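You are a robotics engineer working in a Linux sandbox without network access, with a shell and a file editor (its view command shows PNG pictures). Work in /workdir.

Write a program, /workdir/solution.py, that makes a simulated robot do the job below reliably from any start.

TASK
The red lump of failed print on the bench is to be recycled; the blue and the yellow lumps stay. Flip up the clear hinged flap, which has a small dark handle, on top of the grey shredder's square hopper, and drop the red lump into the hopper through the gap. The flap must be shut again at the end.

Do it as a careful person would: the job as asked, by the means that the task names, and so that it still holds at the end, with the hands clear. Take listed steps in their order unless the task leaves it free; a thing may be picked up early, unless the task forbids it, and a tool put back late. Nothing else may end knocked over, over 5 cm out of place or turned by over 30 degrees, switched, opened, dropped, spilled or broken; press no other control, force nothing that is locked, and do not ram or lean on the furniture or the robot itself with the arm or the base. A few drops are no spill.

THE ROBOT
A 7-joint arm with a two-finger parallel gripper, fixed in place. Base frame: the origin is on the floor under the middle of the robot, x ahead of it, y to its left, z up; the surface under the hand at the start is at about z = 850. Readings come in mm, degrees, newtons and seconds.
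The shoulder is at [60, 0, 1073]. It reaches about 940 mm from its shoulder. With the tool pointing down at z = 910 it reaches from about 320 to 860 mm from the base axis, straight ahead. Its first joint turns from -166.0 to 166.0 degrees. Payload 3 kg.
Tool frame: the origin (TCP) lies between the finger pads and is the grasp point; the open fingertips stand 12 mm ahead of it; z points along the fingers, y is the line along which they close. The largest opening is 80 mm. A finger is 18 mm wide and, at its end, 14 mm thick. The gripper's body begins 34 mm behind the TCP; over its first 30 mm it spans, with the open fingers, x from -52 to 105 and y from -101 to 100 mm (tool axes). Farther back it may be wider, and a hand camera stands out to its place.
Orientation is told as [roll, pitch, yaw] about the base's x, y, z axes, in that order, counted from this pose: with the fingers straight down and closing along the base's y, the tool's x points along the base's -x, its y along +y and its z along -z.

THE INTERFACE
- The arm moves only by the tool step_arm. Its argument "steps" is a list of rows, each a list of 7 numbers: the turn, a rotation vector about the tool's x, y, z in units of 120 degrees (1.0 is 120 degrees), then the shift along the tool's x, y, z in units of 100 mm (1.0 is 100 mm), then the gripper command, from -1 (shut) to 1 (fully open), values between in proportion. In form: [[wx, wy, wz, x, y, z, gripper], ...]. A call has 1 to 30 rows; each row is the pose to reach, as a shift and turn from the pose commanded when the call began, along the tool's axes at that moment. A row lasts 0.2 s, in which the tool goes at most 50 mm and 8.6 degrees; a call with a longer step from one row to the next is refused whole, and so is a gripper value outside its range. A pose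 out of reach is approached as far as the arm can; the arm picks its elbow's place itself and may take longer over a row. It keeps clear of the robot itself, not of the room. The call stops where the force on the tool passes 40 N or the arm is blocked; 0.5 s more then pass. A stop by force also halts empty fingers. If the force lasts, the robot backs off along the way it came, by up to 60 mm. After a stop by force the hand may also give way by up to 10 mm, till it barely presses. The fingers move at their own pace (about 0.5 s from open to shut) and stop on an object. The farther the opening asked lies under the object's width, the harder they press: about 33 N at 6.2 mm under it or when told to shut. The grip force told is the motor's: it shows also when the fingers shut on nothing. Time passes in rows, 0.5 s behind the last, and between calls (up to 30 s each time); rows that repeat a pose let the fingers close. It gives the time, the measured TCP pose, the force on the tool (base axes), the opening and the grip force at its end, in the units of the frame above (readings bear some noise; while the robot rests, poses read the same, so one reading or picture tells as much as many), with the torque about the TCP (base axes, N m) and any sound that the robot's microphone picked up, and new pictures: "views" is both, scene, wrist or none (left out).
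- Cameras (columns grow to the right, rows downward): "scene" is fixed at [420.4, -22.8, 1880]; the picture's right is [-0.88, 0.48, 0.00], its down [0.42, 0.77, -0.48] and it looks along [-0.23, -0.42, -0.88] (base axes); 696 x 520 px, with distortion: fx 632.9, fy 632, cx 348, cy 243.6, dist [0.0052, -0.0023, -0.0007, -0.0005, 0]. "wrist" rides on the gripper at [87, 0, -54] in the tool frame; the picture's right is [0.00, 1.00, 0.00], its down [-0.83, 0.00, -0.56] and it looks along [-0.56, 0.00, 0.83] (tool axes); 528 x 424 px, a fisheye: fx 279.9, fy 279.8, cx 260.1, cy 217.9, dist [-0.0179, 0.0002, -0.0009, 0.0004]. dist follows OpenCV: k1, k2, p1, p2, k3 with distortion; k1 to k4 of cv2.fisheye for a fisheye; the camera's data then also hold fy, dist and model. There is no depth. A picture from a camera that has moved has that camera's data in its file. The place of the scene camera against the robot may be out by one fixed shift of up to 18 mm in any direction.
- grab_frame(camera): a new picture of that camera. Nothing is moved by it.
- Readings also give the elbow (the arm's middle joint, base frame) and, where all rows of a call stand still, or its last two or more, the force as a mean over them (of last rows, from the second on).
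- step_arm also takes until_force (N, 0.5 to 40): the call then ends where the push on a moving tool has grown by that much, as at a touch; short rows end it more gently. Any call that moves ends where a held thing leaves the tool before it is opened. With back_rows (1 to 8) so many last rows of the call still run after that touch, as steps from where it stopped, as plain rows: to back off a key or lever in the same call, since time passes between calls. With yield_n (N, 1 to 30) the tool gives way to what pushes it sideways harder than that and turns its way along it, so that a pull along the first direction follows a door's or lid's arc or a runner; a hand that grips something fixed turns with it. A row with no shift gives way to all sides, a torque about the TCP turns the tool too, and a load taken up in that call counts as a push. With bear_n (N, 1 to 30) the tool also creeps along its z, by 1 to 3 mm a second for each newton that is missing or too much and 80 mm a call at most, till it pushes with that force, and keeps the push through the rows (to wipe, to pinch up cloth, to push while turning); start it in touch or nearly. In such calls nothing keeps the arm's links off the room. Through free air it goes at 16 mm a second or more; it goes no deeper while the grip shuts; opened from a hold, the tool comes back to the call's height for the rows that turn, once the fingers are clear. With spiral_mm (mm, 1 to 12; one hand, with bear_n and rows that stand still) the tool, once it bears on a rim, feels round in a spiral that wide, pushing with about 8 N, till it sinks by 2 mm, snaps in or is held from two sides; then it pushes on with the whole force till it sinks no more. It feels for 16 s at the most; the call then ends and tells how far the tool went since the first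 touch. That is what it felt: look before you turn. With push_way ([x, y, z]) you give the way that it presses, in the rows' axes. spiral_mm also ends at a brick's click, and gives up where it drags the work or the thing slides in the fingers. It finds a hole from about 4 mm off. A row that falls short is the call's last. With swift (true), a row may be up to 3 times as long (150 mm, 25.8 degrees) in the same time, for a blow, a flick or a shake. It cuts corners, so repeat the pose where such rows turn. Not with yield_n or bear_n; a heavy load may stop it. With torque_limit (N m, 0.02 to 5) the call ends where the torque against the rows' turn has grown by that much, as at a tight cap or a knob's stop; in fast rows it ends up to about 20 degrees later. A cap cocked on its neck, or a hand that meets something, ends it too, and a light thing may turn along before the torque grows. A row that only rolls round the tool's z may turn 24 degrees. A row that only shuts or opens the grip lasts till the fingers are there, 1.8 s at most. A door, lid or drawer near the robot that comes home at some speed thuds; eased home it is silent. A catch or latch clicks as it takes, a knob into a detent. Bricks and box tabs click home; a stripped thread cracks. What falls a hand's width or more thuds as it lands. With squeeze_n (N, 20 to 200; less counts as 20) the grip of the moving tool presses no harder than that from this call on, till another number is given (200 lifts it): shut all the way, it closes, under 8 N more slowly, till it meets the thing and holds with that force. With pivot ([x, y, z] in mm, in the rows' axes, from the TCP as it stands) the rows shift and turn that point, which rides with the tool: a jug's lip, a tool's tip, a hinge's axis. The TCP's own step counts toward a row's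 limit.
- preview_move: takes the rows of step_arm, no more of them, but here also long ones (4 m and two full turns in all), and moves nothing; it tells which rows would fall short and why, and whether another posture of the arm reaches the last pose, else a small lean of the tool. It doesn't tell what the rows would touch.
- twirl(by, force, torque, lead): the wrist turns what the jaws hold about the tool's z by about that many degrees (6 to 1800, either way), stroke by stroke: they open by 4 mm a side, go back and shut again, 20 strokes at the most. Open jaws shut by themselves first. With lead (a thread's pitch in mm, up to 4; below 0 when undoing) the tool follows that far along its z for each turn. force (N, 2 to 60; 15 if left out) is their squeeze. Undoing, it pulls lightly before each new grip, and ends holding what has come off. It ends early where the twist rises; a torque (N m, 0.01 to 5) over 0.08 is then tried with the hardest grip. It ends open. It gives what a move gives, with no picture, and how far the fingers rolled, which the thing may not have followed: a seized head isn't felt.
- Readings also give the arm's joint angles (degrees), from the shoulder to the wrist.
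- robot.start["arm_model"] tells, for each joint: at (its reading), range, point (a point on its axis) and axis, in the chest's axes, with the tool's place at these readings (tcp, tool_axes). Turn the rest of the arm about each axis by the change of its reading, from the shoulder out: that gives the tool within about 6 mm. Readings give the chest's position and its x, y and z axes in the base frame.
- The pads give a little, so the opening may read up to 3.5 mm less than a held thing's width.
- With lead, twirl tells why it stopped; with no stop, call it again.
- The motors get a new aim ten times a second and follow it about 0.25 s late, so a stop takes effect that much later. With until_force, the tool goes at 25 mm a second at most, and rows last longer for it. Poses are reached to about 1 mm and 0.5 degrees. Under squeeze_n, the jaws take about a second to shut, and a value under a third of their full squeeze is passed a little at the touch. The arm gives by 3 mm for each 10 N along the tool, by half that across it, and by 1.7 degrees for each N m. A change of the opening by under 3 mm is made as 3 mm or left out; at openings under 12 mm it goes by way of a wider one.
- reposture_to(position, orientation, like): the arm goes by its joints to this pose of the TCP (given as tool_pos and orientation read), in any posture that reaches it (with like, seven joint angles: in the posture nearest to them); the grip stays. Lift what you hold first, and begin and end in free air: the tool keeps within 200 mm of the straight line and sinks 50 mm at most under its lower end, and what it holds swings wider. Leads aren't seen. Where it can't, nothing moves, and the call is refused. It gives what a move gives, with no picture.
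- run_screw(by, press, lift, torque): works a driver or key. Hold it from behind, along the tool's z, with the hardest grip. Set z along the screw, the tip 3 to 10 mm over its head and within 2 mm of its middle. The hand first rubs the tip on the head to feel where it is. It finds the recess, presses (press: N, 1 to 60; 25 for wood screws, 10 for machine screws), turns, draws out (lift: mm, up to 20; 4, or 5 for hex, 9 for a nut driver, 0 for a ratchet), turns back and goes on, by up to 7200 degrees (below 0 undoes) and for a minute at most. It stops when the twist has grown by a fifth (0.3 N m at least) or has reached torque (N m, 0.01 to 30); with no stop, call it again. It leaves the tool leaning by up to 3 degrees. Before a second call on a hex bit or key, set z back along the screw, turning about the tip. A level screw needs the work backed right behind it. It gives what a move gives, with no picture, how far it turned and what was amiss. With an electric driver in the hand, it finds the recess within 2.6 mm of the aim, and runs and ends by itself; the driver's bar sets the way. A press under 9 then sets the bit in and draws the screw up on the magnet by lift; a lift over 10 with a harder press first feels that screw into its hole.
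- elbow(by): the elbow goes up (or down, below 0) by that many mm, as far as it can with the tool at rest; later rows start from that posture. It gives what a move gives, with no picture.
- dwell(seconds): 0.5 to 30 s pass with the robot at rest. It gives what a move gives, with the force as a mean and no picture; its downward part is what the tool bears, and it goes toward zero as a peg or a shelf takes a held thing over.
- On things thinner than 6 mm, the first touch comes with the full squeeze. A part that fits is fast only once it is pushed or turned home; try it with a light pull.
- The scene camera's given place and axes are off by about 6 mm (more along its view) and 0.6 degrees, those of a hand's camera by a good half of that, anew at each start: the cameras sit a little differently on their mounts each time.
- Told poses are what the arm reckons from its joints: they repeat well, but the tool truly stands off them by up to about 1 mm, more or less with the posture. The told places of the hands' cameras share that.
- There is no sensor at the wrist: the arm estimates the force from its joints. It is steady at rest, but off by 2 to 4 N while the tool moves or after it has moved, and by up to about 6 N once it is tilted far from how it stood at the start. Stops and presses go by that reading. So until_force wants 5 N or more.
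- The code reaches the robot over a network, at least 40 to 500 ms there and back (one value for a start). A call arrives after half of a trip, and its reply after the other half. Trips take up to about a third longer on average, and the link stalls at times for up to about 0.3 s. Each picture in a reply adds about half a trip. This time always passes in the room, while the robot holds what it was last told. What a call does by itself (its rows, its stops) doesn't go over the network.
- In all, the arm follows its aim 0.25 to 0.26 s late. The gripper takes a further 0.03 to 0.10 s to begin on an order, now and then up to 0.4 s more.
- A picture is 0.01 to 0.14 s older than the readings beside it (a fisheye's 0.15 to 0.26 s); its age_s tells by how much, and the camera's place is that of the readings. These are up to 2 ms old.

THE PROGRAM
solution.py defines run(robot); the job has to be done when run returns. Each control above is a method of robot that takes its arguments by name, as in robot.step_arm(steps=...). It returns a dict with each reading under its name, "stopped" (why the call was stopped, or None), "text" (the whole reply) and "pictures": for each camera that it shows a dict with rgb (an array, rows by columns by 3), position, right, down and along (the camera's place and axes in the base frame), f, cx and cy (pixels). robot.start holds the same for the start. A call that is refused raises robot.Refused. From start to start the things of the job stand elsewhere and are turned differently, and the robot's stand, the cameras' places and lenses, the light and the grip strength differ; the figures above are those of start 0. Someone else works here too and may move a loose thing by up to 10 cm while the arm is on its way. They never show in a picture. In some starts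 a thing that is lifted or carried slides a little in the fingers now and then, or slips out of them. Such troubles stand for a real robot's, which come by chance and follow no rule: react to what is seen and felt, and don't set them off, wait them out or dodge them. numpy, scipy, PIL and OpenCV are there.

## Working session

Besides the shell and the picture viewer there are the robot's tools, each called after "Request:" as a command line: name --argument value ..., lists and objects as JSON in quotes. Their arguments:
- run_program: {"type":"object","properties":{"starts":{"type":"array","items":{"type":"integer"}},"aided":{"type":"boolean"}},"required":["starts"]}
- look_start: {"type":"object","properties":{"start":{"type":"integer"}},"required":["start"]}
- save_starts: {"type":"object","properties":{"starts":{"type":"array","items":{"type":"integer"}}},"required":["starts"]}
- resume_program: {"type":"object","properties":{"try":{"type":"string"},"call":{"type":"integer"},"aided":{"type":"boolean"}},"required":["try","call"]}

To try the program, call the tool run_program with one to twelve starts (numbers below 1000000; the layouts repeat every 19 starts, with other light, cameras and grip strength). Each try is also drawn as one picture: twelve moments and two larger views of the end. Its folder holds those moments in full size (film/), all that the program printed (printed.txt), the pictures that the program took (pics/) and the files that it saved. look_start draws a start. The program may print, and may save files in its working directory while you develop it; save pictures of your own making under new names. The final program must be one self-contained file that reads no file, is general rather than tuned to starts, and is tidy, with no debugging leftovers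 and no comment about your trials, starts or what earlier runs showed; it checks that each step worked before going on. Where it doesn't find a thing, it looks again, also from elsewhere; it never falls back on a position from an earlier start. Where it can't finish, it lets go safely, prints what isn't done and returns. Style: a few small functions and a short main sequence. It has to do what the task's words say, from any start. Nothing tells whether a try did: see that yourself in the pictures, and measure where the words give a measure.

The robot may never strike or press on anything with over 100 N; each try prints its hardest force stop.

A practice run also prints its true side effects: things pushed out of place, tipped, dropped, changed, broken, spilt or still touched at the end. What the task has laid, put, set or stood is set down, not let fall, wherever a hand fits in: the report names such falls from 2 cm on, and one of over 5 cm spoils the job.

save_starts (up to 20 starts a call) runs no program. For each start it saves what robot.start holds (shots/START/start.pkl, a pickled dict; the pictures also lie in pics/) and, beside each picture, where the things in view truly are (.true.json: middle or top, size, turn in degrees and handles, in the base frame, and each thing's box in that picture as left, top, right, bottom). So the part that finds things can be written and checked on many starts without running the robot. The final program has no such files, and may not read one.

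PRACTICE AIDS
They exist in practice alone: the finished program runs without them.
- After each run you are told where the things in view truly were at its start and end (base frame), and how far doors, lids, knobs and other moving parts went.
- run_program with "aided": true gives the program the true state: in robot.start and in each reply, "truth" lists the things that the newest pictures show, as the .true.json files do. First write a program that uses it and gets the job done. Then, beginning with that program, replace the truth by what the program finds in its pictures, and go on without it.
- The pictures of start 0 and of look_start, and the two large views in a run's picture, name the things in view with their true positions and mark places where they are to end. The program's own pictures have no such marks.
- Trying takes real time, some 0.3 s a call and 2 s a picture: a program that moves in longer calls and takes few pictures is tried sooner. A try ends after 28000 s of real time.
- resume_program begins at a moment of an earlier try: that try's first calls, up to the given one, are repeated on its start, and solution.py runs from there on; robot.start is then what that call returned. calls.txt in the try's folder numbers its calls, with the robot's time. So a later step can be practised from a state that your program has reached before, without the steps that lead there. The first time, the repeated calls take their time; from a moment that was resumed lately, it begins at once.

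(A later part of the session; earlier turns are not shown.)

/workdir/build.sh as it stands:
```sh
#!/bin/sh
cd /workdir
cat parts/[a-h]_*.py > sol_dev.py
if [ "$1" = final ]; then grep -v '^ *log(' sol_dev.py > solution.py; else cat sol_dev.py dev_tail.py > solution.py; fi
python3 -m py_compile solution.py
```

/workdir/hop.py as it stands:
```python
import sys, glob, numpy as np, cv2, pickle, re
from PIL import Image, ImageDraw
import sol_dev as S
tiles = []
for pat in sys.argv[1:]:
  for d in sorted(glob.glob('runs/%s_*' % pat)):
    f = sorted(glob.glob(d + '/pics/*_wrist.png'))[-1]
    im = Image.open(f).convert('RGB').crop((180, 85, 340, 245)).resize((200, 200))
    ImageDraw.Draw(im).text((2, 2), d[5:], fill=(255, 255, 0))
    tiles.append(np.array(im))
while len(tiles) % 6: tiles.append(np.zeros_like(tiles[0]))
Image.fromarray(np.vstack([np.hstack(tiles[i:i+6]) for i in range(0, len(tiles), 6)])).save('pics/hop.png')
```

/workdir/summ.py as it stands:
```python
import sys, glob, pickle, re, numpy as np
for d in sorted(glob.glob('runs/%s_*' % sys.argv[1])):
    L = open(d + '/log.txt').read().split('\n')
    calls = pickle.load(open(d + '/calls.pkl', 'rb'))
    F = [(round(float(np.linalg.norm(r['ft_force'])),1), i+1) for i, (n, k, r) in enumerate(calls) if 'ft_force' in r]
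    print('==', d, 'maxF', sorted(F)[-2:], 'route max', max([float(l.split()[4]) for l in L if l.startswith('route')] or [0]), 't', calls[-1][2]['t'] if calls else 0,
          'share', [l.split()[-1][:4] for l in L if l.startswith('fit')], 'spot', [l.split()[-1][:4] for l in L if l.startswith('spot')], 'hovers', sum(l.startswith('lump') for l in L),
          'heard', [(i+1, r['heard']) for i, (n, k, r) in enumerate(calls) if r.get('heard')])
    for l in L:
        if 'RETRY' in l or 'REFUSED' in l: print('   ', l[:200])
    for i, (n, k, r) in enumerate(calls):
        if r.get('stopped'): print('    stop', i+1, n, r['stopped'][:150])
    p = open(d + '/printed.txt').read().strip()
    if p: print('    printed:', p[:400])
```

```bash
cd /workdir && python3 summ.py 039 | cut -c1-220; for d in runs/039_*; do echo -n "${d#runs/039_} "; grep HELD $d/log.txt | sed -e 's/{.*//' -e 's/HELD //' | tr '\n' ' '; echo; done; python3 hop.py 039; sed -n '/^lump/,$p' runs/039_start10006/log.txt | grep -v HELD | cut -c1-150
```

```text
== runs/039_start10001 maxF [(9.7, 54), (11.5, 55)] route max 293.0 t 123.8 share ['0.97'] spot ['0.87'] hovers 1 heard [(56, 'click')]
== runs/039_start10006 maxF [(6.2, 19), (8.1, 52)] route max 354.0 t 109.3 share ['0.98'] spot ['0.80'] hovers 1 heard [(53, 'click')]
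    stop 53 step_arm stopped in row 1: the force on the tool passed its limit at 40 N (the readings are from after the stop); the commanded pose is now the measured one
== runs/039_start1111 maxF [(11.2, 51), (11.8, 50)] route max 206.0 t 101.9 share ['0.93'] spot ['0.80'] hovers 1 heard [(51, 'click')]
== runs/039_start1340 maxF [(8.6, 49), (10.7, 50)] route max 232.0 t 114.2 share ['0.95'] spot ['0.79'] hovers 1 heard [(51, 'click')]
== runs/039_start1341 maxF [(6.2, 54), (8.4, 53)] route max 261.0 t 116.7 share ['0.94'] spot ['0.82'] hovers 1 heard [(54, 'click')]
== runs/039_start20023 maxF [(9.6, 51), (9.6, 52)] route max 242.0 t 110.7 share ['0.95'] spot ['0.81'] hovers 1 heard [(52, 'click')]
== runs/039_start24 maxF [(6.6, 54), (10.0, 55)] route max 411.0 t 114.5 share ['0.92'] spot ['0.82'] hovers 1 heard [(56, 'click')]
== runs/039_start55 maxF [(6.8, 51), (9.6, 52)] route max 237.0 t 116.7 share ['0.98'] spot ['0.72'] hovers 1 heard [(53, 'click')]
start10001 [-0.   0.4  3.3] 29.3  [ 0.1 -0.6  3.7] 29.3  [ 0.4 -0.2  2.9] 29.3  [0.5 0.4 2.7] 29.3  [0.  0.  3.8] 29.3  
start10006 [-2.4 -0.6  3.8] 28.8  [-2.1 -0.4  4.4] 28.8  [-1.4 -0.2  3.4] 28.8  [-1.6 -0.2  4.5] 28.8  [-2.2 -0.2  3.6] 28.8  [-2.3 -0.9  3.1] 28.6  [-1.1 -0.2  4.2] 28.6  
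start1111 [0.2 0.5 2.6] 33.2  [-0.3  0.3  6.3] 32.8  [-0.2  0.2  5.9] 32.8  [ 0.1 -0.1  5.9] 32.8  [-0.3 -0.2  5.7] 32.8  
start1340 [ 1.4 -0.   2.1] 32.9  [ 2.5 -0.   2.3] 32.9  [ 2.5 -0.1  2.7] 32.9  [ 2.1 -0.4  2.6] 32.9  [ 2.2 -0.6  2.5] 32.9  
start1341 [-2.   0.4  2. ] 31.0  [-2.6 -0.1  2.1] 31.0  [-2.4 -0.2  2.5] 31.0  [-2.5 -0.1  2.6] 30.1  [-2.6  0.7  3. ] 30.1  [-2.1  0.4  2.2] 30.1  [-2.5  0.3  2.4] 30.1  
start20023 [ 3.  -1.1  2. ] 29.1  [ 2.6 -0.7  1.4] 29.1  [ 3.1 -0.   2.9] 29.1  [4.8 0.1 5.3] 28.5  [ 5.3 -0.3  7.5] 27.9  
start24 [1.  0.1 3.2] 33.5  [0.8 0.3 4.7] 33.0  [0.8 0.4 5. ] 33.0  [1.  0.4 6. ] 32.6  [1.4 0.1 6.1] 32.6  
start55 [ 3.  -0.3  1.6] 30.9  [ 3.4 -0.3  1. ] 30.8  [ 2.4 -0.1  2.4] 30.0  [ 3.2 -0.3  2.4] 30.0  [2.9 0.1 3. ] 30.0  
lump [-255.2  -86.9  859. ] [-255.1  -84.5  859. ] axes [-0.5 -0.8 -0.3] [ 0.1  0.2 -1. ] [19.  19.7] {'flakes': array([ 188.8, -158. ]), 'pellets': a
   27 step 51.0 [357.7, 577.9, 867.2] F [-0.5, 0.4, -0.2] gap 54.3 0.0  [60.3] 
   28 step 52.3 [357.7, 577.7, 867.1] F [-0.8, 0.2, -0.4] gap 28.8 44.1  [60.3] 
   29 step 54.2 [332.9, 570.5, 963.7] F [-0.4, 0.3, -0.7] gap 28.8 44.2  [60.3] 
route 45 468 4 354
   30 repo 60.1 [374.8, 373.6, 963.9] F [0.3, -0.7, -0.3] gap 28.8 43.8  [60.3] 
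   31 repo 61.9 [449.3, 381.5, 1062.7] F [-1.2, -0.4, -0.7] gap 28.8 44.1  [60.3] 
   32 repo 63.8 [509.2, 367.5, 1173.0] F [0.4, -1.7, -1.1] gap 28.8 44.6  [60.3] 
   33 repo 65.3 [564.9, 425.1, 1172.5] F [-0.3, -0.9, -0.7] gap 28.6 43.5  [60.3] 
   34 step 70.6 [603.7, 463.9, 1078.1] F [-1.1, -1.2, -0.6] gap 28.6 43.9  [60.3] 
   35 step 72.1 [603.8, 463.7, 1078.1] F [-0.8, -1.4, -0.3] gap 47.7 0.0  [60.3] 
   36 step 73.7 [565.2, 424.2, 1172.7] F [-2.6, -1.9, -0.6] gap 47.7 0.0  [60.3] 
route 27 31 3 124
   37 step 75.2 [565.1, 424.4, 1173.2] F [-2.0, -2.1, -1.0] gap 79.6 0.0  [60.3] 
   38 repo 76.5 [558.3, 417.6, 1299.8] F [-1.1, -1.0, -1.1] gap 79.6 0.0  [60.3] 
   39 repo 78.4 [568.7, 428.1, 1253.6] F [-0.8, 0.6, -0.2] gap 79.6 0.0  [60.3] 
route 21 14 2 122
   42 repo 82.0 [552.2, 448.0, 1263.0] F [0.9, 0.3, 0.0] gap 79.6 0.1  [60.3] 
   43 repo 83.8 [533.8, 467.1, 1279.2] F [-0.1, 0.7, -0.1] gap 79.6 0.0  [60.3] 
route 21 13 2 72
   46 step 87.2 [533.7, 467.1, 1279.1] F [0.1, 0.6, -0.1] gap 22.4 0.1  [60.3] 
   47 repo 88.7 [619.4, 479.8, 1255.5] F [-1.5, 0.3, 0.0] gap 22.4 0.0  [60.3] 
   48 step 91.3 [628.3, 488.8, 1208.9] F [-1.4, 0.2, 0.3] gap 22.4 0.0  [60.3] 
   49 step 92.6 [628.2, 488.9, 1209.1] F [-1.6, 0.0, 0.5] gap 9.5 44.4  [60.4] 
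   50 step 97.4 [574.1, 435.2, 1144.6] F [0.0, 3.6, 1.0] gap 9.5 43.7  [6.7] 
flap 6.413031932367794
   51 step 98.9 [572.1, 432.8, 1136.5] F [0.3, 2.1, 5.2] gap 9.5 44.1  [2.1] 
flap 1.914255996803032
   52 step 99.7 [571.9, 432.7, 1136.0] F [2.2, 4.4, 6.4] gap 9.5 44.3  [1.8] 
flap 1.6340133194751374
   53 step 101.0 [571.2, 432.1, 1132.5] F [0.8, 1.9, 2.1] gap 9.5 43.6 stopped in row 1: the force on the tool passed its limit at 40 N (the readings 
flap -0.2398914575367499
   54 step 102.2 [571.2, 432.1, 1132.4] F [-0.4, -0.5, -0.1] gap 22.4 0.0  [-0.0] ['stops so far: 1, the hardest at 40 N']
   55 step 103.3 [562.0, 422.4, 1180.4] F [0.2, 0.2, -0.3] gap 22.4 0.0  [-0.0] ['stops so far: 1, the hardest at 40 N']
route 26 1 2 108
   56 step 104.6 [562.1, 422.0, 1181.1] F [0.4, 0.0, -0.3] gap 80.1 0.0  [-0.0] ['stops so far: 1, the hardest at 40 N']
   57 repo 106.2 [540.5, 408.5, 1219.7] F [-0.1, -0.2, -0.7] gap 80.1 0.1  [-0.0] ['stops so far: 1, the hardest at 40 N']
   58 repo 107.7 [515.2, 393.2, 1256.7] F [-1.5, 0.2, -0.9] gap 80.1 0.1  [-0.0] ['stops so far: 1, the hardest at 40 N']
   59 repo 109.3 [487.8, 374.6, 1292.5] F [-0.8, 0.5, -0.2] gap 80.1 0.0  [-0.0] ['stops so far: 1, the hardest at 40 N']
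```

View /workdir/pics/hop.png

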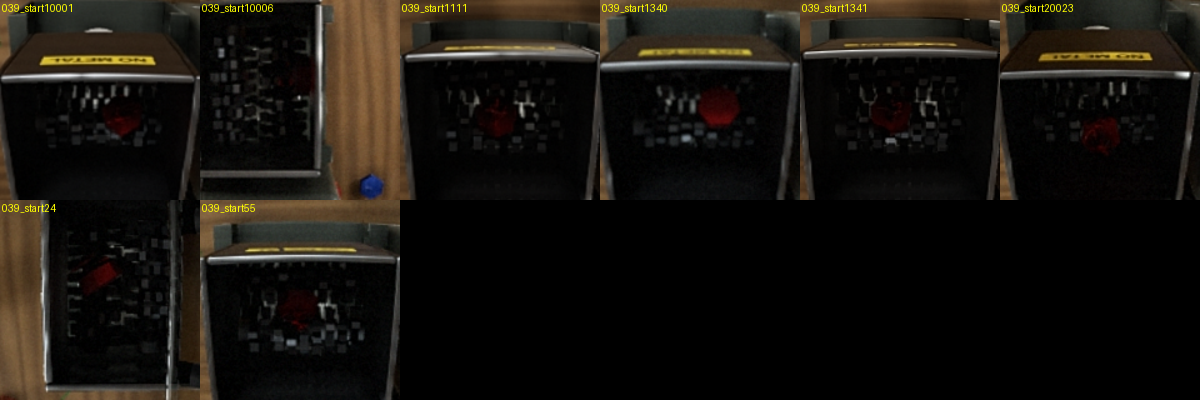

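```bash
cd /workdir && cp dev_tail_plain.py dev_tail_block.py && cat >> dev_tail_block.py <<'EOF'

_let_go, _n = let_go, [0]
def let_go(hand, room, options, slack):
    _n[0] += 1
    _let_go(hand, room, options, -1 if _n[0] == 1 else slack)
EOF
cp dev_tail_block.py dev_tail.py && ./build.sh
```

```text
(no output)
```

Request:
run_program --starts '[43,34,22,31]' --aided true

```text
start 43: the program ran to its end; ended at 149 s after 77 calls; force stops 0; side effects: none; picture: runs/040_start43/film.png
truly, at the start (base frame, mm): failed print middle [45.0, 727.0, 863.0], turned -107.0 degrees; shredder hopper top [177.0, 742.0, 1015.0], turned -45.0 degrees
truly, at the end (base frame, mm): shredder lid middle [174.0, 739.0, 1101.0], turned to -0.0 degrees (shut 0.0, open 100.0); front shredder rotor middle [158.0, 724.0, 995.0], turned to -0.0 degrees (shut 0.0, open 360.0); plastic shredder power switch middle [30.0, 768.0, 975.0], turned to 7.0 degrees (shut -7.0, open 7.0); rear shredder rotor middle [195.0, 761.0, 995.0], turned to 0.0 degrees (shut 0.0, open 360.0); plastic shredder run button middle [-4.0, 805.0, 980.0], slid to -0.0 (shut 0.0, open 3.0); flake cup middle [177.0, 742.0, 891.0], turned -45.0 degrees
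truly, parts that move: plastic shredder power switch turns from -7 (shut) to 7 (open) degrees: 7 at the start, 7 to 7 on the way, 7 at the end; shredder lid turns from 0 (shut) to 100 (open) degrees: -0 at the start, -0 to 60.9 on the way, -0 at the end; plastic shredder run button slides from 0 (shut) to 3 (open) mm: -0 at the start, -0 to -0 on the way, -0 at the end; front shredder rotor turns from 0 (shut) to 360 (open) degrees: 0 at the start, 0 to 0 on the way, -0 at the end; rear shredder rotor turns from 0 (shut) to 360 (open) degrees: 0 at the start, 0 to 0 on the way, 0 at the end

start 34: the program ran to its end; ended at 149 s after 81 calls; force stops 0; side effects: none; picture: runs/040_start34/film.png
truly, at the start (base frame, mm): failed print middle [444.0, -48.0, 863.0], turned 115.0 degrees; shredder hopper top [530.0, -106.0, 1015.0], turned -135.0 degrees
truly, at the end (base frame, mm): failed print middle [506.0, -88.0, 1033.0], turned 130.0 degrees; shredder hopper top [530.0, -106.0, 1015.0], turned -135.0 degrees; shredder lid middle [527.0, -103.0, 1101.0], turned to -0.0 degrees (shut 0.0, open 100.0); front shredder rotor middle [512.0, -87.0, 995.0], turned to -0.1 degrees (shut 0.0, open 360.0); plastic shredder power switch middle [556.0, 41.0, 975.0], turned to 7.0 degrees (shut -7.0, open 7.0); rear shredder rotor middle [549.0, -124.0, 995.0], turned to -0.1 degrees (shut 0.0, open 360.0); plastic shredder run button middle [593.0, 75.0, 980.0], slid to -0.0 (shut 0.0, open 3.0); flake cup middle [530.0, -106.0, 891.0], turned -135.0 degrees; failed print middle [477.0, 53.0, 863.0], turned 5.0 degrees; failed print middle [470.0, 131.0, 863.0], turned 55.0 degrees
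truly, parts that move: shredder lid turns from 0 (shut) to 100 (open) degrees: -0 at the start, -0 to 84.4 on the way, -0 at the end; front shredder rotor turns from 0 (shut) to 360 (open) degrees: 0 at the start, -0.1 to 0 on the way, -0.1 at the end; rear shredder rotor turns from 0 (shut) to 360 (open) degrees: 0 at the start, -0.1 to 0 on the way, -0.1 at the end; plastic shredder power switch turns from -7 (shut) to 7 (open) degrees: 7 at the start, 7 to 7 on the way, 7 at the end; plastic shredder run button slides from 0 (shut) to 3 (open) mm: -0 at the start, -0 to -0 on the way, -0 at the end

start 22: the program ran to its end; ended at 174 s after 73 calls; force stops 0; side effects: none; picture: runs/040_start22/film.png
truly, at the start (base frame, mm): failed print middle [632.0, 404.0, 863.0], turned 61.0 degrees; shredder hopper top [350.0, 600.0, 1015.0], turned 0.0 degrees; shredder lid middle [350.0, 596.0, 1101.0], turned to -0.0 degrees (shut 0.0, open 100.0); plastic shredder run button middle [178.0, 517.0, 980.0], slid to -0.0 (shut 0.0, open 3.0)
truly, at the end (base frame, mm): failed print middle [338.0, 601.0, 1024.0], turned 0.0 degrees; shredder hopper top [350.0, 600.0, 1015.0], turned 0.0 degrees; shredder lid middle [350.0, 596.0, 1101.0], turned to -0.0 degrees (shut 0.0, open 100.0); front shredder rotor middle [350.0, 574.0, 995.0], turned to 0.0 degrees (shut 0.0, open 360.0); plastic shredder power switch middle [228.0, 515.0, 975.0], turned to 7.0 degrees (shut -7.0, open 7.0); rear shredder rotor middle [350.0, 626.0, 995.0], turned to 0.0 degrees (shut 0.0, open 360.0); plastic shredder run button middle [178.0, 517.0, 980.0], slid to -0.0 (shut 0.0, open 3.0); failed print middle [345.0, 450.0, 863.0], turned 140.0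 degrees; flake cup middle [350.0, 600.0, 891.0], turned 0.0 degrees; failed print middle [295.0, 390.0, 863.0], turned -170.0 degrees
truly, parts that move: shredder lid turns from 0 (shut) to 100 (open) degrees: -0 at the start, -0 to 69.8 on the way, -0 at the end; plastic shredder run button slides from 0 (shut) to 3 (open) mm: -0 at the start, -0 to -0 on the way, -0 at the end; front shredder rotor turns from 0 (shut) to 360 (open) degrees: 0 at the start, 0 to 0 on the way, 0 at the end; plastic shredder power switch turns from -7 (shut) to 7 (open) degrees: 7 at the start, 7 to 7 on the way, 7 at the end; rear shredder rotor turns from 0 (shut) to 360 (open) degrees: 0 at the start, 0 to 0 on the way, 0 at the end; filament extruder heater switch turns from -7 (shut) to 7 (open) degrees: -7 at the start, -7 to -7 on the way, -7 at the end; filament extruder auger switch turns from -7 (shut) to 7 (open) degrees: -7 at the start, -7 to -7 on the way, -7 at the end

start 31: the program ran to its end; ended at 153 s after 78 calls; force stops 0; side effects: none; picture: runs/040_start31/film.png
truly, at the start (base frame, mm): failed print middle [360.0, 579.0, 863.0], turned -48.0 degrees; shredder hopper top [601.0, 459.0, 1015.0], turned -45.0 degrees; shredder lid middle [598.0, 456.0, 1101.0], turned to -0.0 degrees (shut 0.0, open 100.0)
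truly, at the end (base frame, mm): failed print middle [626.0, 485.0, 1032.0], turned -21.0 degrees; shredder lid middle [598.0, 456.0, 1101.0], turned to -0.0 degrees (shut 0.0, open 100.0); plastic shredder power switch middle [454.0, 485.0, 975.0], turned to 7.0 degrees (shut -7.0, open 7.0); rear shredder rotor middle [620.0, 478.0, 995.0], turned to -0.0 degrees (shut 0.0, open 360.0); plastic shredder run button middle [421.0, 522.0, 980.0], slid to -0.0 (shut 0.0, open 3.0); flake cup middle [601.0, 459.0, 891.0], turned -45.0 degrees
truly, parts that move: shredder lid turns from 0 (shut) to 100 (open) degrees: -0 at the start, -0 to 61.4 on the way, -0 at the end; front shredder rotor turns from 0 (shut) to 360 (open) degrees: 0 at the start, 0 to 0 on the way, 0 at the end; plastic shredder power switch turns from -7 (shut) to 7 (open) degrees: 7 at the start, 7 to 7 on the way, 7 at the end; rear shredder rotor turns from 0 (shut) to 360 (open) degrees: 0 at the start, 0 to 0 on the way, -0 at the end; plastic shredder run button slides from 0 (shut) to 3 (open) mm: -0 at the start, -0 to -0 on the way, -0 at the end
```

```bash
cd /workdir && python3 summ.py 040 | cut -c1-200; python3 hop.py 040; sed -n '/RETRY/,$p' runs/040_start43/log.txt | cut -c1-120 | head -48
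```

```text
== runs/040_start22 maxF [(5.7, 18), (6.0, 39)] route max 392.0 t 173.7 share ['0.97'] spot ['0.84'] hovers 2 heard [(68, 'click')]
    RETRY dropping the red lump into the hopper the way down is blocked
== runs/040_start31 maxF [(3.0, 41), (4.3, 71)] route max 343.0 t 152.8 share ['0.97'] spot ['0.82'] hovers 2 heard [(72, 'click')]
    RETRY dropping the red lump into the hopper the way down is blocked
== runs/040_start34 maxF [(11.5, 74), (17.4, 44)] route max 285.0 t 148.9 share ['0.93'] spot ['0.87'] hovers 3 heard [(75, 'click')]
    RETRY dropping the red lump into the hopper the way down is blocked
    stop 44 step_arm stopped in row 4: the force on the tool changed by as much as was asked; the commanded pose now lies on the row's line, as far along as the tool got
== runs/040_start43 maxF [(7.8, 24), (11.1, 71)] route max 325.0 t 148.5 share ['0.94'] spot ['0.82'] hovers 2 heard [(72, 'click')]
    RETRY dropping the red lump into the hopper the way down is blocked
RETRY dropping the red lump into the hopper the way down is blocked
route 30 43 3 102
   41 repo 79.7 [8.6, 686.9, 1180.0] F [-1.7, 0.1, 0.8] gap 33.1 40.3  [60.9] 
   42 repo 81.7 [8.8, 689.1, 951.4] F [-0.6, 0.7, 1.7] gap 33.1 40.1  [60.9] 
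   43 step 86.2 [46.2, 725.7, 866.6] F [-2.5, 1.4, 3.3] gap 33.1 39.9  [60.9] 
   44 step 87.4 [46.2, 725.7, 866.6] F [-2.6, 0.9, 2.4] gap 48.1 0.1  [60.9] 
   45 step 89.0 [8.4, 688.4, 951.0] F [-3.0, 0.2, 2.2] gap 48.1 0.0  [60.9] 
route 36 1 2 19
   46 step 92.9 [8.4, 688.7, 951.0] F [-3.1, -0.1, 2.3] gap 54.1 0.0  [60.9] 
lump [-81.6 -97.7 859. ] [-80.6 -97.7 859. ] axes [-0.  -0.8 -0.5] [ 0.   0.5 -0.8] [11.9  4.9] {'flakes': array([ 187.9
   49 step 98.7 [46.4, 725.4, 866.9] F [-3.9, 0.6, 2.9] gap 54.1 0.0  [60.9] 
   50 step 99.9 [45.9, 725.7, 866.0] F [-4.0, 0.4, 3.3] gap 33.4 40.5  [60.9] 
   51 step 101.5 [8.2, 688.6, 951.6] F [-2.3, 1.7, -0.5] gap 33.4 39.8  [60.9] 
route 30 48 3 106
   52 repo 104.7 [80.2, 645.2, 1179.7] F [-1.5, 0.8, 3.6] gap 33.2 40.3  [60.9] 
   53 repo 106.6 [136.6, 701.9, 1180.6] F [-2.3, 0.4, 2.8] gap 33.2 40.0  [60.9] 
   54 step 111.7 [181.1, 746.6, 1090.8] F [-4.1, 0.1, 2.8] gap 33.2 40.1  [60.9] 
   55 step 113.3 [181.2, 746.5, 1090.8] F [-4.3, -0.1, 3.0] gap 48.2 0.1  [60.9] 
   56 step 114.8 [136.0, 701.3, 1180.9] F [-1.6, 1.6, 2.4] gap 48.2 0.1  [60.9] 
route 19 94 4 255
   57 step 116.6 [136.2, 701.5, 1180.9] F [-1.3, 1.4, 2.3] gap 80.0 0.0  [60.9] 
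   58 repo 117.8 [64.6, 629.5, 1300.8] F [-1.6, 2.2, 2.4] gap 80.0 0.0  [60.9] 
   59 repo 119.5 [241.6, 653.9, 1254.3] F [-3.6, 1.4, 1.9] gap 80.0 0.0  [60.9] 
   60 repo 122.1 [201.7, 691.5, 1300.2] F [-3.7, 0.9, 1.3] gap 80.0 0.1  [60.9] 
   61 repo 123.4 [201.6, 690.9, 1250.0] F [-2.2, 2.1, 2.9] gap 80.0 0.1  [60.9] 
route 13 19 3 107
   64 step 127.5 [200.5, 691.1, 1249.3] F [-3.6, 2.4, 2.3] gap 22.2 0.1  [60.9] 
   65 repo 128.6 [172.9, 662.5, 1300.3] F [-1.4, 0.9, 1.8] gap 22.2 0.0  [60.9] 
   66 repo 130.2 [221.6, 750.7, 1250.8] F [-2.5, 0.3, 0.9] gap 22.2 0.1  [60.9] 
   67 step 132.6 [206.6, 770.4, 1208.9] F [-1.1, 1.0, 1.3] gap 22.2 0.0  [60.9] 
   68 step 133.8 [206.6, 770.4, 1208.9] F [-1.3, -0.7, 1.8] gap 9.8 40.1  [60.6] 
   69 step 138.6 [153.1, 716.7, 1143.8] F [-1.6, 4.1, 4.4] gap 9.7 39.9  [7.4] 
flap 6.168234034897324
   70 step 139.9 [150.4, 714.1, 1134.2] F [-2.4, 3.0, 6.7] gap 9.7 39.5  [2.1] 
flap 0.8112445374020467
   71 step 140.7 [150.3, 714.2, 1133.7] F [-3.6, 6.2, 8.5] gap 9.7 40.3  [1.8] 
flap 0.5628841963184499
   72 step 141.4 [149.5, 713.3, 1130.2] F [-2.0, 3.5, 5.9] gap 9.7 40.1  [-0.0] ['heard: click']
flap -1.3566057465740062
   73 step 143.0 [149.5, 713.3, 1130.1] F [-2.5, 1.3, 2.6] gap 21.7 0.2  [-0.0] 
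   74 step 144.2 [164.4, 692.3, 1171.9] F [-1.4, 1.6, 1.7] gap 21.7 0.0  [-0.0] 
route 22 1 2 117
   75 step 145.6 [164.5, 692.4, 1171.8] F [-1.2, 1.8, 2.2] gap 79.7 0.1  [-0.0] 
   76 repo 147.1 [82.0, 686.1, 1217.2] F [-2.4, 1.8, 1.4] gap 79.7 0.1  [-0.0] 
   77 repo 148.5 [64.4, 657.4, 1293.3] F [-2.2, 0.5, 2.4] gap 79.7 0.0  [-0.0] 
```

View /workdir/pics/hop.png

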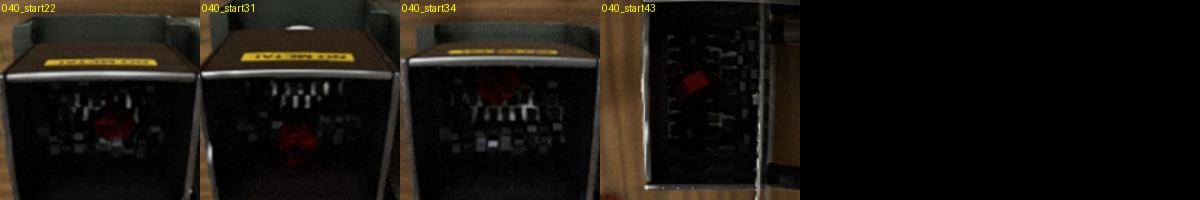

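```bash
cd /workdir && cp dev_tail_plain.py dev_tail.py && ./build.sh final && cp solution.py final_v2.py && awk 'length > 120 {print FILENAME": "FNR": "length}' solution.py; grep -n "pickle\|open(\|truth\|_Spy" solution.py; wc -l solution.py
```

```text
780 solution.py
```

Request:
run_program --starts '[30000,30001,30002,30003,30004,30005,30006,30007,30008,30009,30010,30011]' --aided false

```text
start 30000: the program ran to its end; ended at 105 s after 57 calls; force stops 0; side effects: none; picture: runs/041_start30000/film.png
truly, at the start (base frame, mm): failed print middle [620.0, 313.0, 863.0], turned -63.0 degrees; shredder hopper top [350.0, 500.0, 1015.0], turned 0.0 degrees; shredder lid middle [350.0, 496.0, 1101.0], turned to -0.0 degrees (shut 0.0, open 100.0); plastic shredder run button middle [178.0, 417.0, 980.0], slid to -0.0 (shut 0.0, open 3.0); plastic shredder power switch middle [228.0, 415.0, 975.0], turned to 7.0 degrees (shut -7.0, open 7.0); front shredder rotor middle [350.0, 474.0, 995.0], turned to 0.0 degrees (shut 0.0, open 360.0); rear shredder rotor middle [350.0, 526.0, 995.0], turned to 0.0 degrees (shut 0.0, open 360.0); test cube middle [520.0, 749.0, 1462.0], turned -18.0 degrees
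truly, at the end (base frame, mm): shredder lid middle [350.0, 496.0, 1101.0], turned to -0.0 degrees (shut 0.0, open 100.0); front shredder rotor middle [350.0, 474.0, 995.0], turned to -0.0 degrees (shut 0.0, open 360.0); plastic shredder power switch middle [228.0, 415.0, 975.0], turned to 7.0 degrees (shut -7.0, open 7.0); rear shredder rotor middle [350.0, 526.0, 995.0], turned to 0.0 degrees (shut 0.0, open 360.0); plastic shredder run button middle [178.0, 417.0, 980.0], slid to -0.0 (shut 0.0, open 3.0); failed print middle [345.0, 350.0, 863.0], turned 140.0 degrees; flake cup middle [350.0, 500.0, 891.0], turned 0.0 degrees; failed print middle [295.0, 290.0, 863.0], turned -170.0 degrees
truly, parts that move: shredder lid turns from 0 (shut) to 100 (open) degrees: -0 at the start, -0 to 78.3 on the way, -0 at the end; plastic shredder run button slides from 0 (shut) to 3 (open) mm: -0 at the start, -0 to -0 on the way, -0 at the end; plastic shredder power switch turns from -7 (shut) to 7 (open) degrees: 7 at the start, 7 to 7 on the way, 7 at the end; front shredder rotor turns from 0 (shut) to 360 (open) degrees: 0 at the start, 0 to 0 on the way, -0 at the end; rear shredder rotor turns from 0 (shut) to 360 (open) degrees: 0 at the start, 0 to 0 on the way, 0 at the end; filament extruder heater switch turns from -7 (shut) to 7 (open) degrees: -7 at the start, -7 to -7 on the way, -7 at the end; filament extruder auger switch turns from -7 (shut) to 7 (open) degrees: -7 at the start, -7 to -7 on the way, -7 at the end

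start 30001: the program ran to its end; ended at 107 s after 61 calls; force stops 0; side effects: none; picture: runs/041_start30001/film.png
truly, at the start (base frame, mm): failed print middle [511.0, -287.0, 863.0], turned 126.0 degrees; shredder hopper top [250.0, -450.0, 1015.0], turned 180.0 degrees; shredder lid middle [250.0, -446.0, 1101.0], turned to -0.0 degrees (shut 0.0, open 100.0); front shredder rotor middle [250.0, -424.0, 995.0], turned to 0.0 degrees (shut 0.0, open 360.0); rear shredder rotor middle [250.0, -476.0, 995.0], turned to 0.0 degrees (shut 0.0, open 360.0)
truly, at the end (base frame, mm): failed print middle [237.0, -478.0, 1033.0], turned 67.0 degrees; shredder hopper top [250.0, -450.0, 1015.0], turned 180.0 degrees; shredder lid middle [250.0, -446.0, 1101.0], turned to -0.0 degrees (shut 0.0, open 100.0); front shredder rotor middle [250.0, -424.0, 995.0], turned to 0.0 degrees (shut 0.0, open 360.0); plastic shredder power switch middle [372.0, -365.0, 975.0], turned to 7.0 degrees (shut -7.0, open 7.0); rear shredder rotor middle [250.0, -476.0, 995.0], turned to -0.0 degrees (shut 0.0, open 360.0); plastic shredder run button middle [422.0, -367.0, 980.0], slid to -0.0 (shut 0.0, open 3.0); flake cup middle [250.0, -450.0, 891.0], turned 180.0 degrees
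truly, parts that move: shredder lid turns from 0 (shut) to 100 (open) degrees: -0 at the start, -0 to 84.3 on the way, -0 at the end; front shredder rotor turns from 0 (shut) to 360 (open) degrees: 0 at the start, 0 to 0 on the way, 0 at the end; rear shredder rotor turns from 0 (shut) to 360 (open) degrees: 0 at the start, 0 to 0 on the way, -0 at the end; plastic shredder power switch turns from -7 (shut) to 7 (open) degrees: 7 at the start, 7 to 7 on the way, 7 at the end; plastic shredder run button slides from 0 (shut) to 3 (open) mm: -0 at the start, -0 to -0 on the way, -0 at the end

start 30002: the program ran to its end; ended at 103 s after 57 calls; force stops 0; side effects: none; picture: runs/041_start30002/film.png
truly, at the start (base frame, mm): failed print middle [308.0, 257.0, 863.0], turned -35.0 degrees; shredder hopper top [500.0, 300.0, 1015.0], turned -90.0 degrees; shredder lid middle [496.0, 300.0, 1101.0], turned to -0.0 degrees (shut 0.0, open 100.0); front shredder rotor middle [474.0, 300.0, 995.0], turned to 0.0 degrees (shut 0.0, open 360.0); rear shredder rotor middle [526.0, 300.0, 995.0], turned to 0.0 degrees (shut 0.0, open 360.0)
truly, at the end (base frame, mm): failed print middle [526.0, 307.0, 1033.0], turned -3.0 degrees; shredder hopper top [500.0, 300.0, 1015.0], turned -90.0 degrees; shredder lid middle [496.0, 300.0, 1101.0], turned to -0.0 degrees (shut 0.0, open 100.0); front shredder rotor middle [474.0, 300.0, 995.0], turned to 0.0 degrees (shut 0.0, open 360.0); plastic shredder power switch middle [415.0, 422.0, 975.0], turned to 7.0 degrees (shut -7.0, open 7.0); rear shredder rotor middle [526.0, 300.0, 995.0], turned to -0.0 degrees (shut 0.0, open 360.0); plastic shredder run button middle [417.0, 472.0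, 980.0], slid to -0.0 (shut 0.0, open 3.0); flake cup middle [500.0, 300.0, 891.0], turned -90.0 degrees; failed print middle [350.0, 385.0, 863.0], turned 50.0 degrees; failed print middle [290.0, 435.0, 863.0], turned 100.0 degrees
truly, parts that move: shredder lid turns from 0 (shut) to 100 (open) degrees: -0 at the start, -0 to 84.5 on the way, -0 at the end; front shredder rotor turns from 0 (shut) to 360 (open) degrees: 0 at the start, 0 to 0 on the way, 0 at the end; rear shredder rotor turns from 0 (shut) to 360 (open) degrees: 0 at the start, 0 to 0 on the way, -0 at the end; plastic shredder power switch turns from -7 (shut) to 7 (open) degrees: 7 at the start, 7 to 7 on the way, 7 at the end; plastic shredder run button slides from 0 (shut) to 3 (open) mm: -0 at the start, -0 to -0 on the way, -0 at the end

start 30003: the program ran to its end; ended at 120 s after 57 calls; force stops 0; side effects: none; picture: runs/041_start30003/film.png
truly, at the start (base frame, mm): failed print middle [243.0, 208.0, 863.0], turned 106.0 degrees; shredder hopper top [450.0, 300.0, 1015.0], turned -90.0 degrees; shredder lid middle [446.0, 300.0, 1101.0], turned to -0.0 degrees (shut 0.0, open 100.0); front shredder rotor middle [424.0, 300.0, 995.0], turned to 0.0 degrees (shut 0.0, open 360.0); rear shredder rotor middle [476.0, 300.0, 995.0], turned to 0.0 degrees (shut 0.0, open 360.0)
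truly, at the end (base frame, mm): failed print middle [450.0, 303.0, 1024.0], turned -143.0 degrees; shredder lid middle [446.0, 300.0, 1101.0], turned to -0.0 degrees (shut 0.0, open 100.0); plastic shredder power switch middle [365.0, 422.0, 975.0], turned to 7.0 degrees (shut -7.0, open 7.0); rear shredder rotor middle [476.0, 300.0, 995.0], turned to 0.0 degrees (shut 0.0, open 360.0); plastic shredder run button middle [367.0, 472.0, 980.0], slid to -0.0 (shut 0.0, open 3.0); failed print middle [300.0, 308.0, 863.0], turned 50.0 degrees; flake cup middle [450.0, 300.0, 891.0], turned -90.0 degrees; failed print middle [240.0, 358.0, 863.0], turned 100.0 degrees
truly, parts that move: shredder lid turns from 0 (shut) to 100 (open) degrees: -0 at the start, -0 to 85.1 on the way, -0 at the end; front shredder rotor turns from 0 (shut) to 360 (open) degrees: 0 at the start, 0 to 0 on the way, 0 at the end; rear shredder rotor turns from 0 (shut) to 360 (open) degrees: 0 at the start, 0 to 0 on the way, 0 at the end; plastic shredder power switch turns from -7 (shut) to 7 (open) degrees: 7 at the start, 7 to 7 on the way, 7 at the end; plastic shredder run button slides from 0 (shut) to 3 (open) mm: -0 at the start, -0 to -0 on the way, -0 at the end

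start 30004: the program ran to its end; ended at 105 s after 58 calls; force stops 0; side effects: none; picture: runs/041_start30004/film.png
truly, at the start (base frame, mm): failed print middle [632.0, 404.0, 863.0], turned 61.0 degrees; shredder hopper top [350.0, 600.0, 1015.0], turned 0.0 degrees; plastic shredder run button middle [178.0, 517.0, 980.0], slid to -0.0 (shut 0.0, open 3.0); plastic shredder power switch middle [228.0, 515.0, 975.0], turned to 7.0 degrees (shut -7.0, open 7.0); shredder lid middle [350.0, 596.0, 1101.0], turned to -0.0 degrees (shut 0.0, open 100.0)
truly, at the end (base frame, mm): failed print middle [331.0, 600.0, 1024.0], turned 51.0 degrees; shredder hopper top [350.0, 600.0, 1015.0], turned 0.0 degrees; shredder lid middle [350.0, 596.0, 1101.0], turned to -0.0 degrees (shut 0.0, open 100.0); front shredder rotor middle [350.0, 574.0, 995.0], turned to 0.0 degrees (shut 0.0, open 360.0); plastic shredder power switch middle [228.0, 515.0, 975.0], turned to 7.0 degrees (shut -7.0, open 7.0); rear shredder rotor middle [350.0, 626.0, 995.0], turned to -0.0 degrees (shut 0.0, open 360.0); plastic shredder run button middle [178.0, 517.0, 980.0], slid to -0.0 (shut 0.0, open 3.0); failed print middle [345.0, 450.0, 863.0], turned 140.0 degrees; flake cup middle [350.0, 600.0, 891.0], turned 0.0 degrees; failed print middle [295.0, 390.0, 863.0], turned -170.0 degrees
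truly, parts that move: plastic shredder run button slides from 0 (shut) to 3 (open) mm: -0 at the start, -0 to -0 on the way, -0 at the end; plastic shredder power switch turns from -7 (shut) to 7 (open) degrees: 7 at the start, 7 to 7 on the way, 7 at the end; shredder lid turns from 0 (shut) to 100 (open) degrees: -0 at the start, -0 to 69.9 on the way, -0 at the end; front shredder rotor turns from 0 (shut) to 360 (open) degrees: 0 at the start, 0 to 0 on the way, 0 at the end; rear shredder rotor turns from 0 (shut) to 360 (open) degrees: 0 at the start, 0 to 0 on the way, -0 at the end; filament extruder heater switch turns from -7 (shut) to 7 (open) degrees: -7 at the start, -7 to -7 on the way, -7 at the end; filament extruder auger switch turns from -7 (shut) to 7 (open) degrees: -7 at the start, -7 to -7 on the way, -7 at the end

start 30005: the program ran to its end; ended at 104 s after 58 calls; force stops 0; side effects: none; picture: runs/041_start30005/film.png
truly, at the start (base frame, mm): failed print middle [192.0, -239.0, 863.0], turned -76.0 degrees; shredder hopper top [530.0, -177.0, 1015.0], turned -135.0 degrees; shredder lid middle [527.0, -174.0, 1101.0], turned to -0.0 degrees (shut 0.0, open 100.0); plastic shredder power switch middle [556.0, -30.0, 975.0], turned to 7.0 degrees (shut -7.0, open 7.0); plastic shredder run button middle [593.0, 4.0, 980.0], slid to -0.0 (shut 0.0, open 3.0); front shredder rotor middle [512.0, -158.0, 995.0], turned to 0.0 degrees (shut 0.0, open 360.0); rear shredder rotor middle [549.0, -195.0, 995.0], turned to 0.0 degrees (shut 0.0, open 360.0)
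truly, at the end (base frame, mm): failed print middle [546.0, -162.0, 1024.0], turned 93.0 degrees; shredder hopper top [530.0, -177.0, 1015.0], turned -135.0 degrees; shredder lid middle [527.0, -174.0, 1101.0], turned to -0.0 degrees (shut 0.0, open 100.0); front shredder rotor middle [512.0, -158.0, 995.0], turned to 0.0 degrees (shut 0.0, open 360.0); plastic shredder power switch middle [556.0, -30.0, 975.0], turned to 7.0 degrees (shut -7.0, open 7.0); rear shredder rotor middle [549.0, -195.0, 995.0], turned to 0.0 degrees (shut 0.0, open 360.0); plastic shredder run button middle [593.0, 4.0, 980.0], slid to -0.0 (shut 0.0, open 3.0); failed print middle [426.0, -69.0, 863.0], turned 5.0 degrees; flake cup middle [530.0, -177.0, 891.0], turned -135.0 degrees; failed print middle [419.0, 9.0, 863.0], turned 55.0 degrees
truly, parts that move: shredder lid turns from 0 (shut) to 100 (open) degrees: -0 at the start, -0 to 84.8 on the way, -0 at the end; plastic shredder power switch turns from -7 (shut) to 7 (open) degrees: 7 at the start, 7 to 7 on the way, 7 at the end; plastic shredder run button slides from 0 (shut) to 3 (open) mm: -0 at the start, -0 to -0 on the way, -0 at the end; front shredder rotor turns from 0 (shut) to 360 (open) degrees: 0 at the start, 0 to 0 on the way, 0 at the end; rear shredder rotor turns from 0 (shut) to 360 (open) degrees: 0 at the start, 0 to 0 on the way, 0 at the end; filament extruder heater switch turns from -7 (shut) to 7 (open) degrees: -7 at the start, -7 to -7 on the way, -7 at the end; filament extruder auger switch turns from -7 (shut) to 7 (open) degrees: -7 at the start, -7 to -7 on the way, -7 at the end

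start 30006: the program ran to its end; ended at 131 s after 62 calls; force stops 0; side effects: none; picture: runs/041_start30006/film.png
truly, at the start (base frame, mm): failed print middle [45.0, 727.0, 863.0], turned -107.0 degrees
truly, at the end (base frame, mm): failed print middle [151.0, 733.0, 1033.0], turned -54.0 degrees; shredder lid middle [174.0, 739.0, 1101.0], turned to -0.0 degrees (shut 0.0, open 100.0); plastic shredder power switch middle [30.0, 768.0, 975.0], turned to 7.0 degrees (shut -7.0, open 7.0); rear shredder rotor middle [195.0, 761.0, 995.0], turned to -0.0 degrees (shut 0.0, open 360.0); plastic shredder run button middle [-3.0, 805.0, 980.0], slid to -0.0 (shut 0.0, open 3.0); flake cup middle [177.0, 742.0, 891.0], turned -45.0 degrees
truly, parts that move: shredder lid turns from 0 (shut) to 100 (open) degrees: -0 at the start, -0 to 60.5 on the way, -0 at the end; front shredder rotor turns from 0 (shut) to 360 (open) degrees: 0 at the start, 0 to 0 on the way, 0 at the end; rear shredder rotor turns from 0 (shut) to 360 (open) degrees: 0 at the start, 0 to 0 on the way, -0 at the end; plastic shredder power switch turns from -7 (shut) to 7 (open) degrees: 7 at the start, 7 to 7 on the way, 7 at the end; plastic shredder run button slides from 0 (shut) to 3 (open) mm: -0 at the start, -0 to -0 on the way, -0 at the end

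start 30007: the program ran to its end; ended at 103 s after 60 calls; force stops 0; side effects: none; picture: runs/041_start30007/film.png
truly, at the start (base frame, mm): failed print middle [276.0, 221.0, 863.0], turned -24.0 degrees; shredder hopper top [450.0, 300.0, 1015.0], turned -90.0 degrees; shredder lid middle [446.0, 300.0, 1101.0], turned to -0.0 degrees (shut 0.0, open 100.0); rear shredder rotor middle [476.0, 300.0, 995.0], turned to 0.0 degrees (shut 0.0, open 360.0); front shredder rotor middle [424.0, 300.0, 995.0], turned to 0.0 degrees (shut 0.0, open 360.0); plastic shredder power switch middle [365.0, 422.0, 975.0], turned to 7.0 degrees (shut -7.0, open 7.0); plastic shredder run button middle [367.0, 472.0, 980.0], slid to -0.0 (shut 0.0, open 3.0); flake cup middle [450.0, 300.0, 891.0], turned -90.0 degrees
truly, at the end (base frame, mm): failed print middle [488.0, 304.0, 1032.0], turned -97.0 degrees; shredder lid middle [446.0, 300.0, 1101.0], turned to -0.0 degrees (shut 0.0, open 100.0); plastic shredder power switch middle [365.0, 422.0, 975.0], turned to 7.0 degrees (shut -7.0, open 7.0); rear shredder rotor middle [476.0, 300.0, 995.0], turned to 0.0 degrees (shut 0.0, open 360.0); plastic shredder run button middle [367.0, 472.0, 980.0], slid to -0.0 (shut 0.0, open 3.0); flake cup middle [450.0, 300.0, 891.0], turned -90.0 degrees; failed print middle [300.0, 382.0, 863.0], turned 50.0 degrees
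truly, parts that move: shredder lid turns from 0 (shut) to 100 (open) degrees: -0 at the start, -0 to 84.3 on the way, -0 at the end; rear shredder rotor turns from 0 (shut) to 360 (open) degrees: 0 at the start, 0 to 0 on the way, 0 at the end; front shredder rotor turns from 0 (shut) to 360 (open) degrees: 0 at the start, 0 to 0 on the way, 0 at the end; plastic shredder power switch turns from -7 (shut) to 7 (open) degrees: 7 at the start, 7 to 7 on the way, 7 at the end; plastic shredder run button slides from 0 (shut) to 3 (open) mm: -0 at the start, -0 to -0 on the way, -0 at the end

start 30008: the program ran to its end; ended at 117 s after 61 calls; force stops 0; side effects: none; picture: runs/041_start30008/film.png
truly, at the start (base frame, mm): failed print middle [327.0, 466.0, 863.0], turned -98.0 degrees; shredder hopper top [500.0, 550.0, 1015.0], turned -90.0 degrees; shredder lid middle [496.0, 550.0, 1101.0], turned to -0.0 degrees (shut 0.0, open 100.0)
truly, at the end (base frame, mm): failed print middle [500.0, 552.0, 1025.0], turned 176.0 degrees; shredder hopper top [500.0, 550.0, 1015.0], turned -90.0 degrees; shredder lid middle [496.0, 550.0, 1101.0], turned to -0.0 degrees (shut 0.0, open 100.0); front shredder rotor middle [474.0, 550.0, 995.0], turned to 0.0 degrees (shut 0.0, open 360.0); plastic shredder power switch middle [415.0, 672.0, 975.0], turned to 7.0 degrees (shut -7.0, open 7.0); rear shredder rotor middle [526.0, 550.0, 995.0], turned to -0.0 degrees (shut 0.0, open 360.0); plastic shredder run button middle [417.0, 722.0, 980.0], slid to -0.0 (shut 0.0, open 3.0); flake cup middle [500.0, 550.0, 891.0], turned -90.0 degrees
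truly, parts that move: shredder lid turns from 0 (shut) to 100 (open) degrees: -0 at the start, -0 to 78.9 on the way, -0 at the end; front shredder rotor turns from 0 (shut) to 360 (open) degrees: 0 at the start, 0 to 0 on the way, 0 at the end; rear shredder rotor turns from 0 (shut) to 360 (open) degrees: 0 at the start, 0 to 0 on the way, -0 at the end; plastic shredder power switch turns from -7 (shut) to 7 (open) degrees: 7 at the start, 7 to 7 on the way, 7 at the end; plastic shredder run button slides from 0 (shut) to 3 (open) mm: -0 at the start, -0 to -0 on the way, -0 at the end

start 30009: the program ran to its end; ended at 111 s after 59 calls; force stops 0; side effects: none; picture: runs/041_start30009/film.png
truly, at the start (base frame, mm): failed print middle [275.0, 250.0, 863.0], turned 82.0 degrees; shredder hopper top [450.0, 300.0, 1015.0], turned -90.0 degrees; shredder lid middle [446.0, 300.0, 1101.0], turned to -0.0 degrees (shut 0.0, open 100.0)
truly, at the end (base frame, mm): failed print middle [452.0, 311.0, 1025.0], turned -16.0 degrees; shredder hopper top [450.0, 300.0, 1015.0], turned -90.0 degrees; shredder lid middle [446.0, 300.0, 1101.0], turned to -0.0 degrees (shut 0.0, open 100.0); front shredder rotor middle [424.0, 300.0, 995.0], turned to 0.0 degrees (shut 0.0, open 360.0); plastic shredder power switch middle [365.0, 422.0, 975.0], turned to 7.0 degrees (shut -7.0, open 7.0); rear shredder rotor middle [476.0, 300.0, 995.0], turned to 0.0 degrees (shut 0.0, open 360.0); plastic shredder run button middle [367.0, 472.0, 980.0], slid to -0.0 (shut 0.0, open 3.0); flake cup middle [450.0, 300.0, 891.0], turned -90.0 degrees; failed print middle [300.0, 382.0, 863.0], turned 50.0 degrees; failed print middle [240.0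, 432.0, 863.0], turned 100.0 degrees
truly, parts that move: shredder lid turns from 0 (shut) to 100 (open) degrees: -0 at the start, -0 to 84.8 on the way, -0 at the end; front shredder rotor turns from 0 (shut) to 360 (open) degrees: 0 at the start, 0 to 0 on the way, 0 at the end; rear shredder rotor turns from 0 (shut) to 360 (open) degrees: 0 at the start, 0 to 0 on the way, 0 at the end; plastic shredder power switch turns from -7 (shut) to 7 (open) degrees: 7 at the start, 7 to 7 on the way, 7 at the end; plastic shredder run button slides from 0 (shut) to 3 (open) mm: -0 at the start, -0 to -0 on the way, -0 at the end

start 30010: the program ran to its end; ended at 112 s after 59 calls; force stops 0; side effects: none; picture: runs/041_start30010/film.png
truly, at the start (base frame, mm): failed print middle [257.0, 301.0, 863.0], turned -70.0 degrees; shredder hopper top [500.0, 250.0, 1015.0], turned -90.0 degrees; shredder lid middle [496.0, 250.0, 1101.0], turned to -0.0 degrees (shut 0.0, open 100.0); front shredder rotor middle [474.0, 250.0, 995.0], turned to 0.0 degrees (shut 0.0, open 360.0); rear shredder rotor middle [526.0, 250.0, 995.0], turned to 0.0 degrees (shut 0.0, open 360.0)
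truly, at the end (base frame, mm): failed print middle [500.0, 260.0, 1024.0], turned -41.0 degrees; shredder lid middle [496.0, 250.0, 1101.0], turned to -0.0 degrees (shut 0.0, open 100.0); front shredder rotor middle [474.0, 250.0, 995.0], turned to 0.0 degrees (shut 0.0, open 360.0); plastic shredder power switch middle [415.0, 372.0, 975.0], turned to 7.0 degrees (shut -7.0, open 7.0); rear shredder rotor middle [526.0, 250.0, 995.0], turned to 0.0 degrees (shut 0.0, open 360.0); plastic shredder run button middle [417.0, 422.0, 980.0], slid to -0.0 (shut 0.0, open 3.0); flake cup middle [500.0, 250.0, 891.0], turned -90.0 degrees
truly, parts that move: shredder lid turns from 0 (shut) to 100 (open) degrees: -0 at the start, -0 to 85.1 on the way, -0 at the end; front shredder rotor turns from 0 (shut) to 360 (open) degrees: 0 at the start, 0 to 0 on the way, 0 at the end; rear shredder rotor turns from 0 (shut) to 360 (open) degrees: 0 at the start, 0 to 0 on the way, 0 at the end; plastic shredder power switch turns from -7 (shut) to 7 (open) degrees: 7 at the start, 7 to 7 on the way, 7 at the end; plastic shredder run button slides from 0 (shut) to 3 (open) mm: -0 at the start, -0 to -0 on the way, -0 at the end

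start 30011: the program ran to its end; ended at 114 s after 58 calls; force stops 0; side effects: none; picture: runs/041_start30011/film.png
truly, at the start (base frame, mm): failed print middle [345.0, 597.0, 863.0], turned 49.0 degrees; shredder hopper top [106.0, 672.0, 1015.0], turned 45.0 degrees; shredder lid middle [109.0, 669.0, 1101.0], turned to -0.0 degrees (shut 0.0, open 100.0); plastic shredder run button middle [43.0, 491.0, 980.0], slid to -0.0 (shut 0.0, open 3.0); plastic shredder power switch middle [80.0, 525.0, 975.0], turned to 7.0 degrees (shut -7.0, open 7.0); front shredder rotor middle [124.0, 653.0, 995.0], turned to 0.0 degrees (shut 0.0, open 360.0); rear shredder rotor middle [88.0, 690.0, 995.0], turned to 0.0 degrees (shut 0.0, open 360.0)
truly, at the end (base frame, mm): failed print middle [86.0, 651.0, 1025.0], turned -41.0 degrees; shredder hopper top [106.0, 672.0, 1015.0], turned 45.0 degrees; shredder lid middle [109.0, 669.0, 1101.0], turned to -0.0 degrees (shut 0.0, open 100.0); front shredder rotor middle [124.0, 653.0, 995.0], turned to 0.0 degrees (shut 0.0, open 360.0); plastic shredder power switch middle [80.0, 525.0, 975.0], turned to 7.0 degrees (shut -7.0, open 7.0); rear shredder rotor middle [88.0, 690.0, 995.0], turned to -0.0 degrees (shut 0.0, open 360.0); plastic shredder run button middle [43.0, 491.0, 980.0], slid to -0.0 (shut 0.0, open 3.0); failed print middle [215.0, 569.0, 863.0], turned -175.0 degrees; flake cup middle [106.0, 672.0, 891.0], turned 45.0 degrees; failed print middle [222.0, 491.0, 863.0], turned -125.0 degrees
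truly, parts that move: shredder lid turns from 0 (shut) to 100 (open) degrees: -0 at the start, -0 to 75.7 on the way, -0 at the end; plastic shredder run button slides from 0 (shut) to 3 (open) mm: -0 at the start, -0 to -0 on the way, -0 at the end; plastic shredder power switch turns from -7 (shut) to 7 (open) degrees: 7 at the start, 7 to 7 on the way, 7 at the end; front shredder rotor turns from 0 (shut) to 360 (open) degrees: 0 at the start, 0 to 0 on the way, 0 at the end; rear shredder rotor turns from 0 (shut) to 360 (open) degrees: 0 at the start, 0 to 0 on the way, -0 at the end; filament extruder heater switch turns from -7 (shut) to 7 (open) degrees: -7 at the start, -7 to -7 on the way, -7 at the end
```

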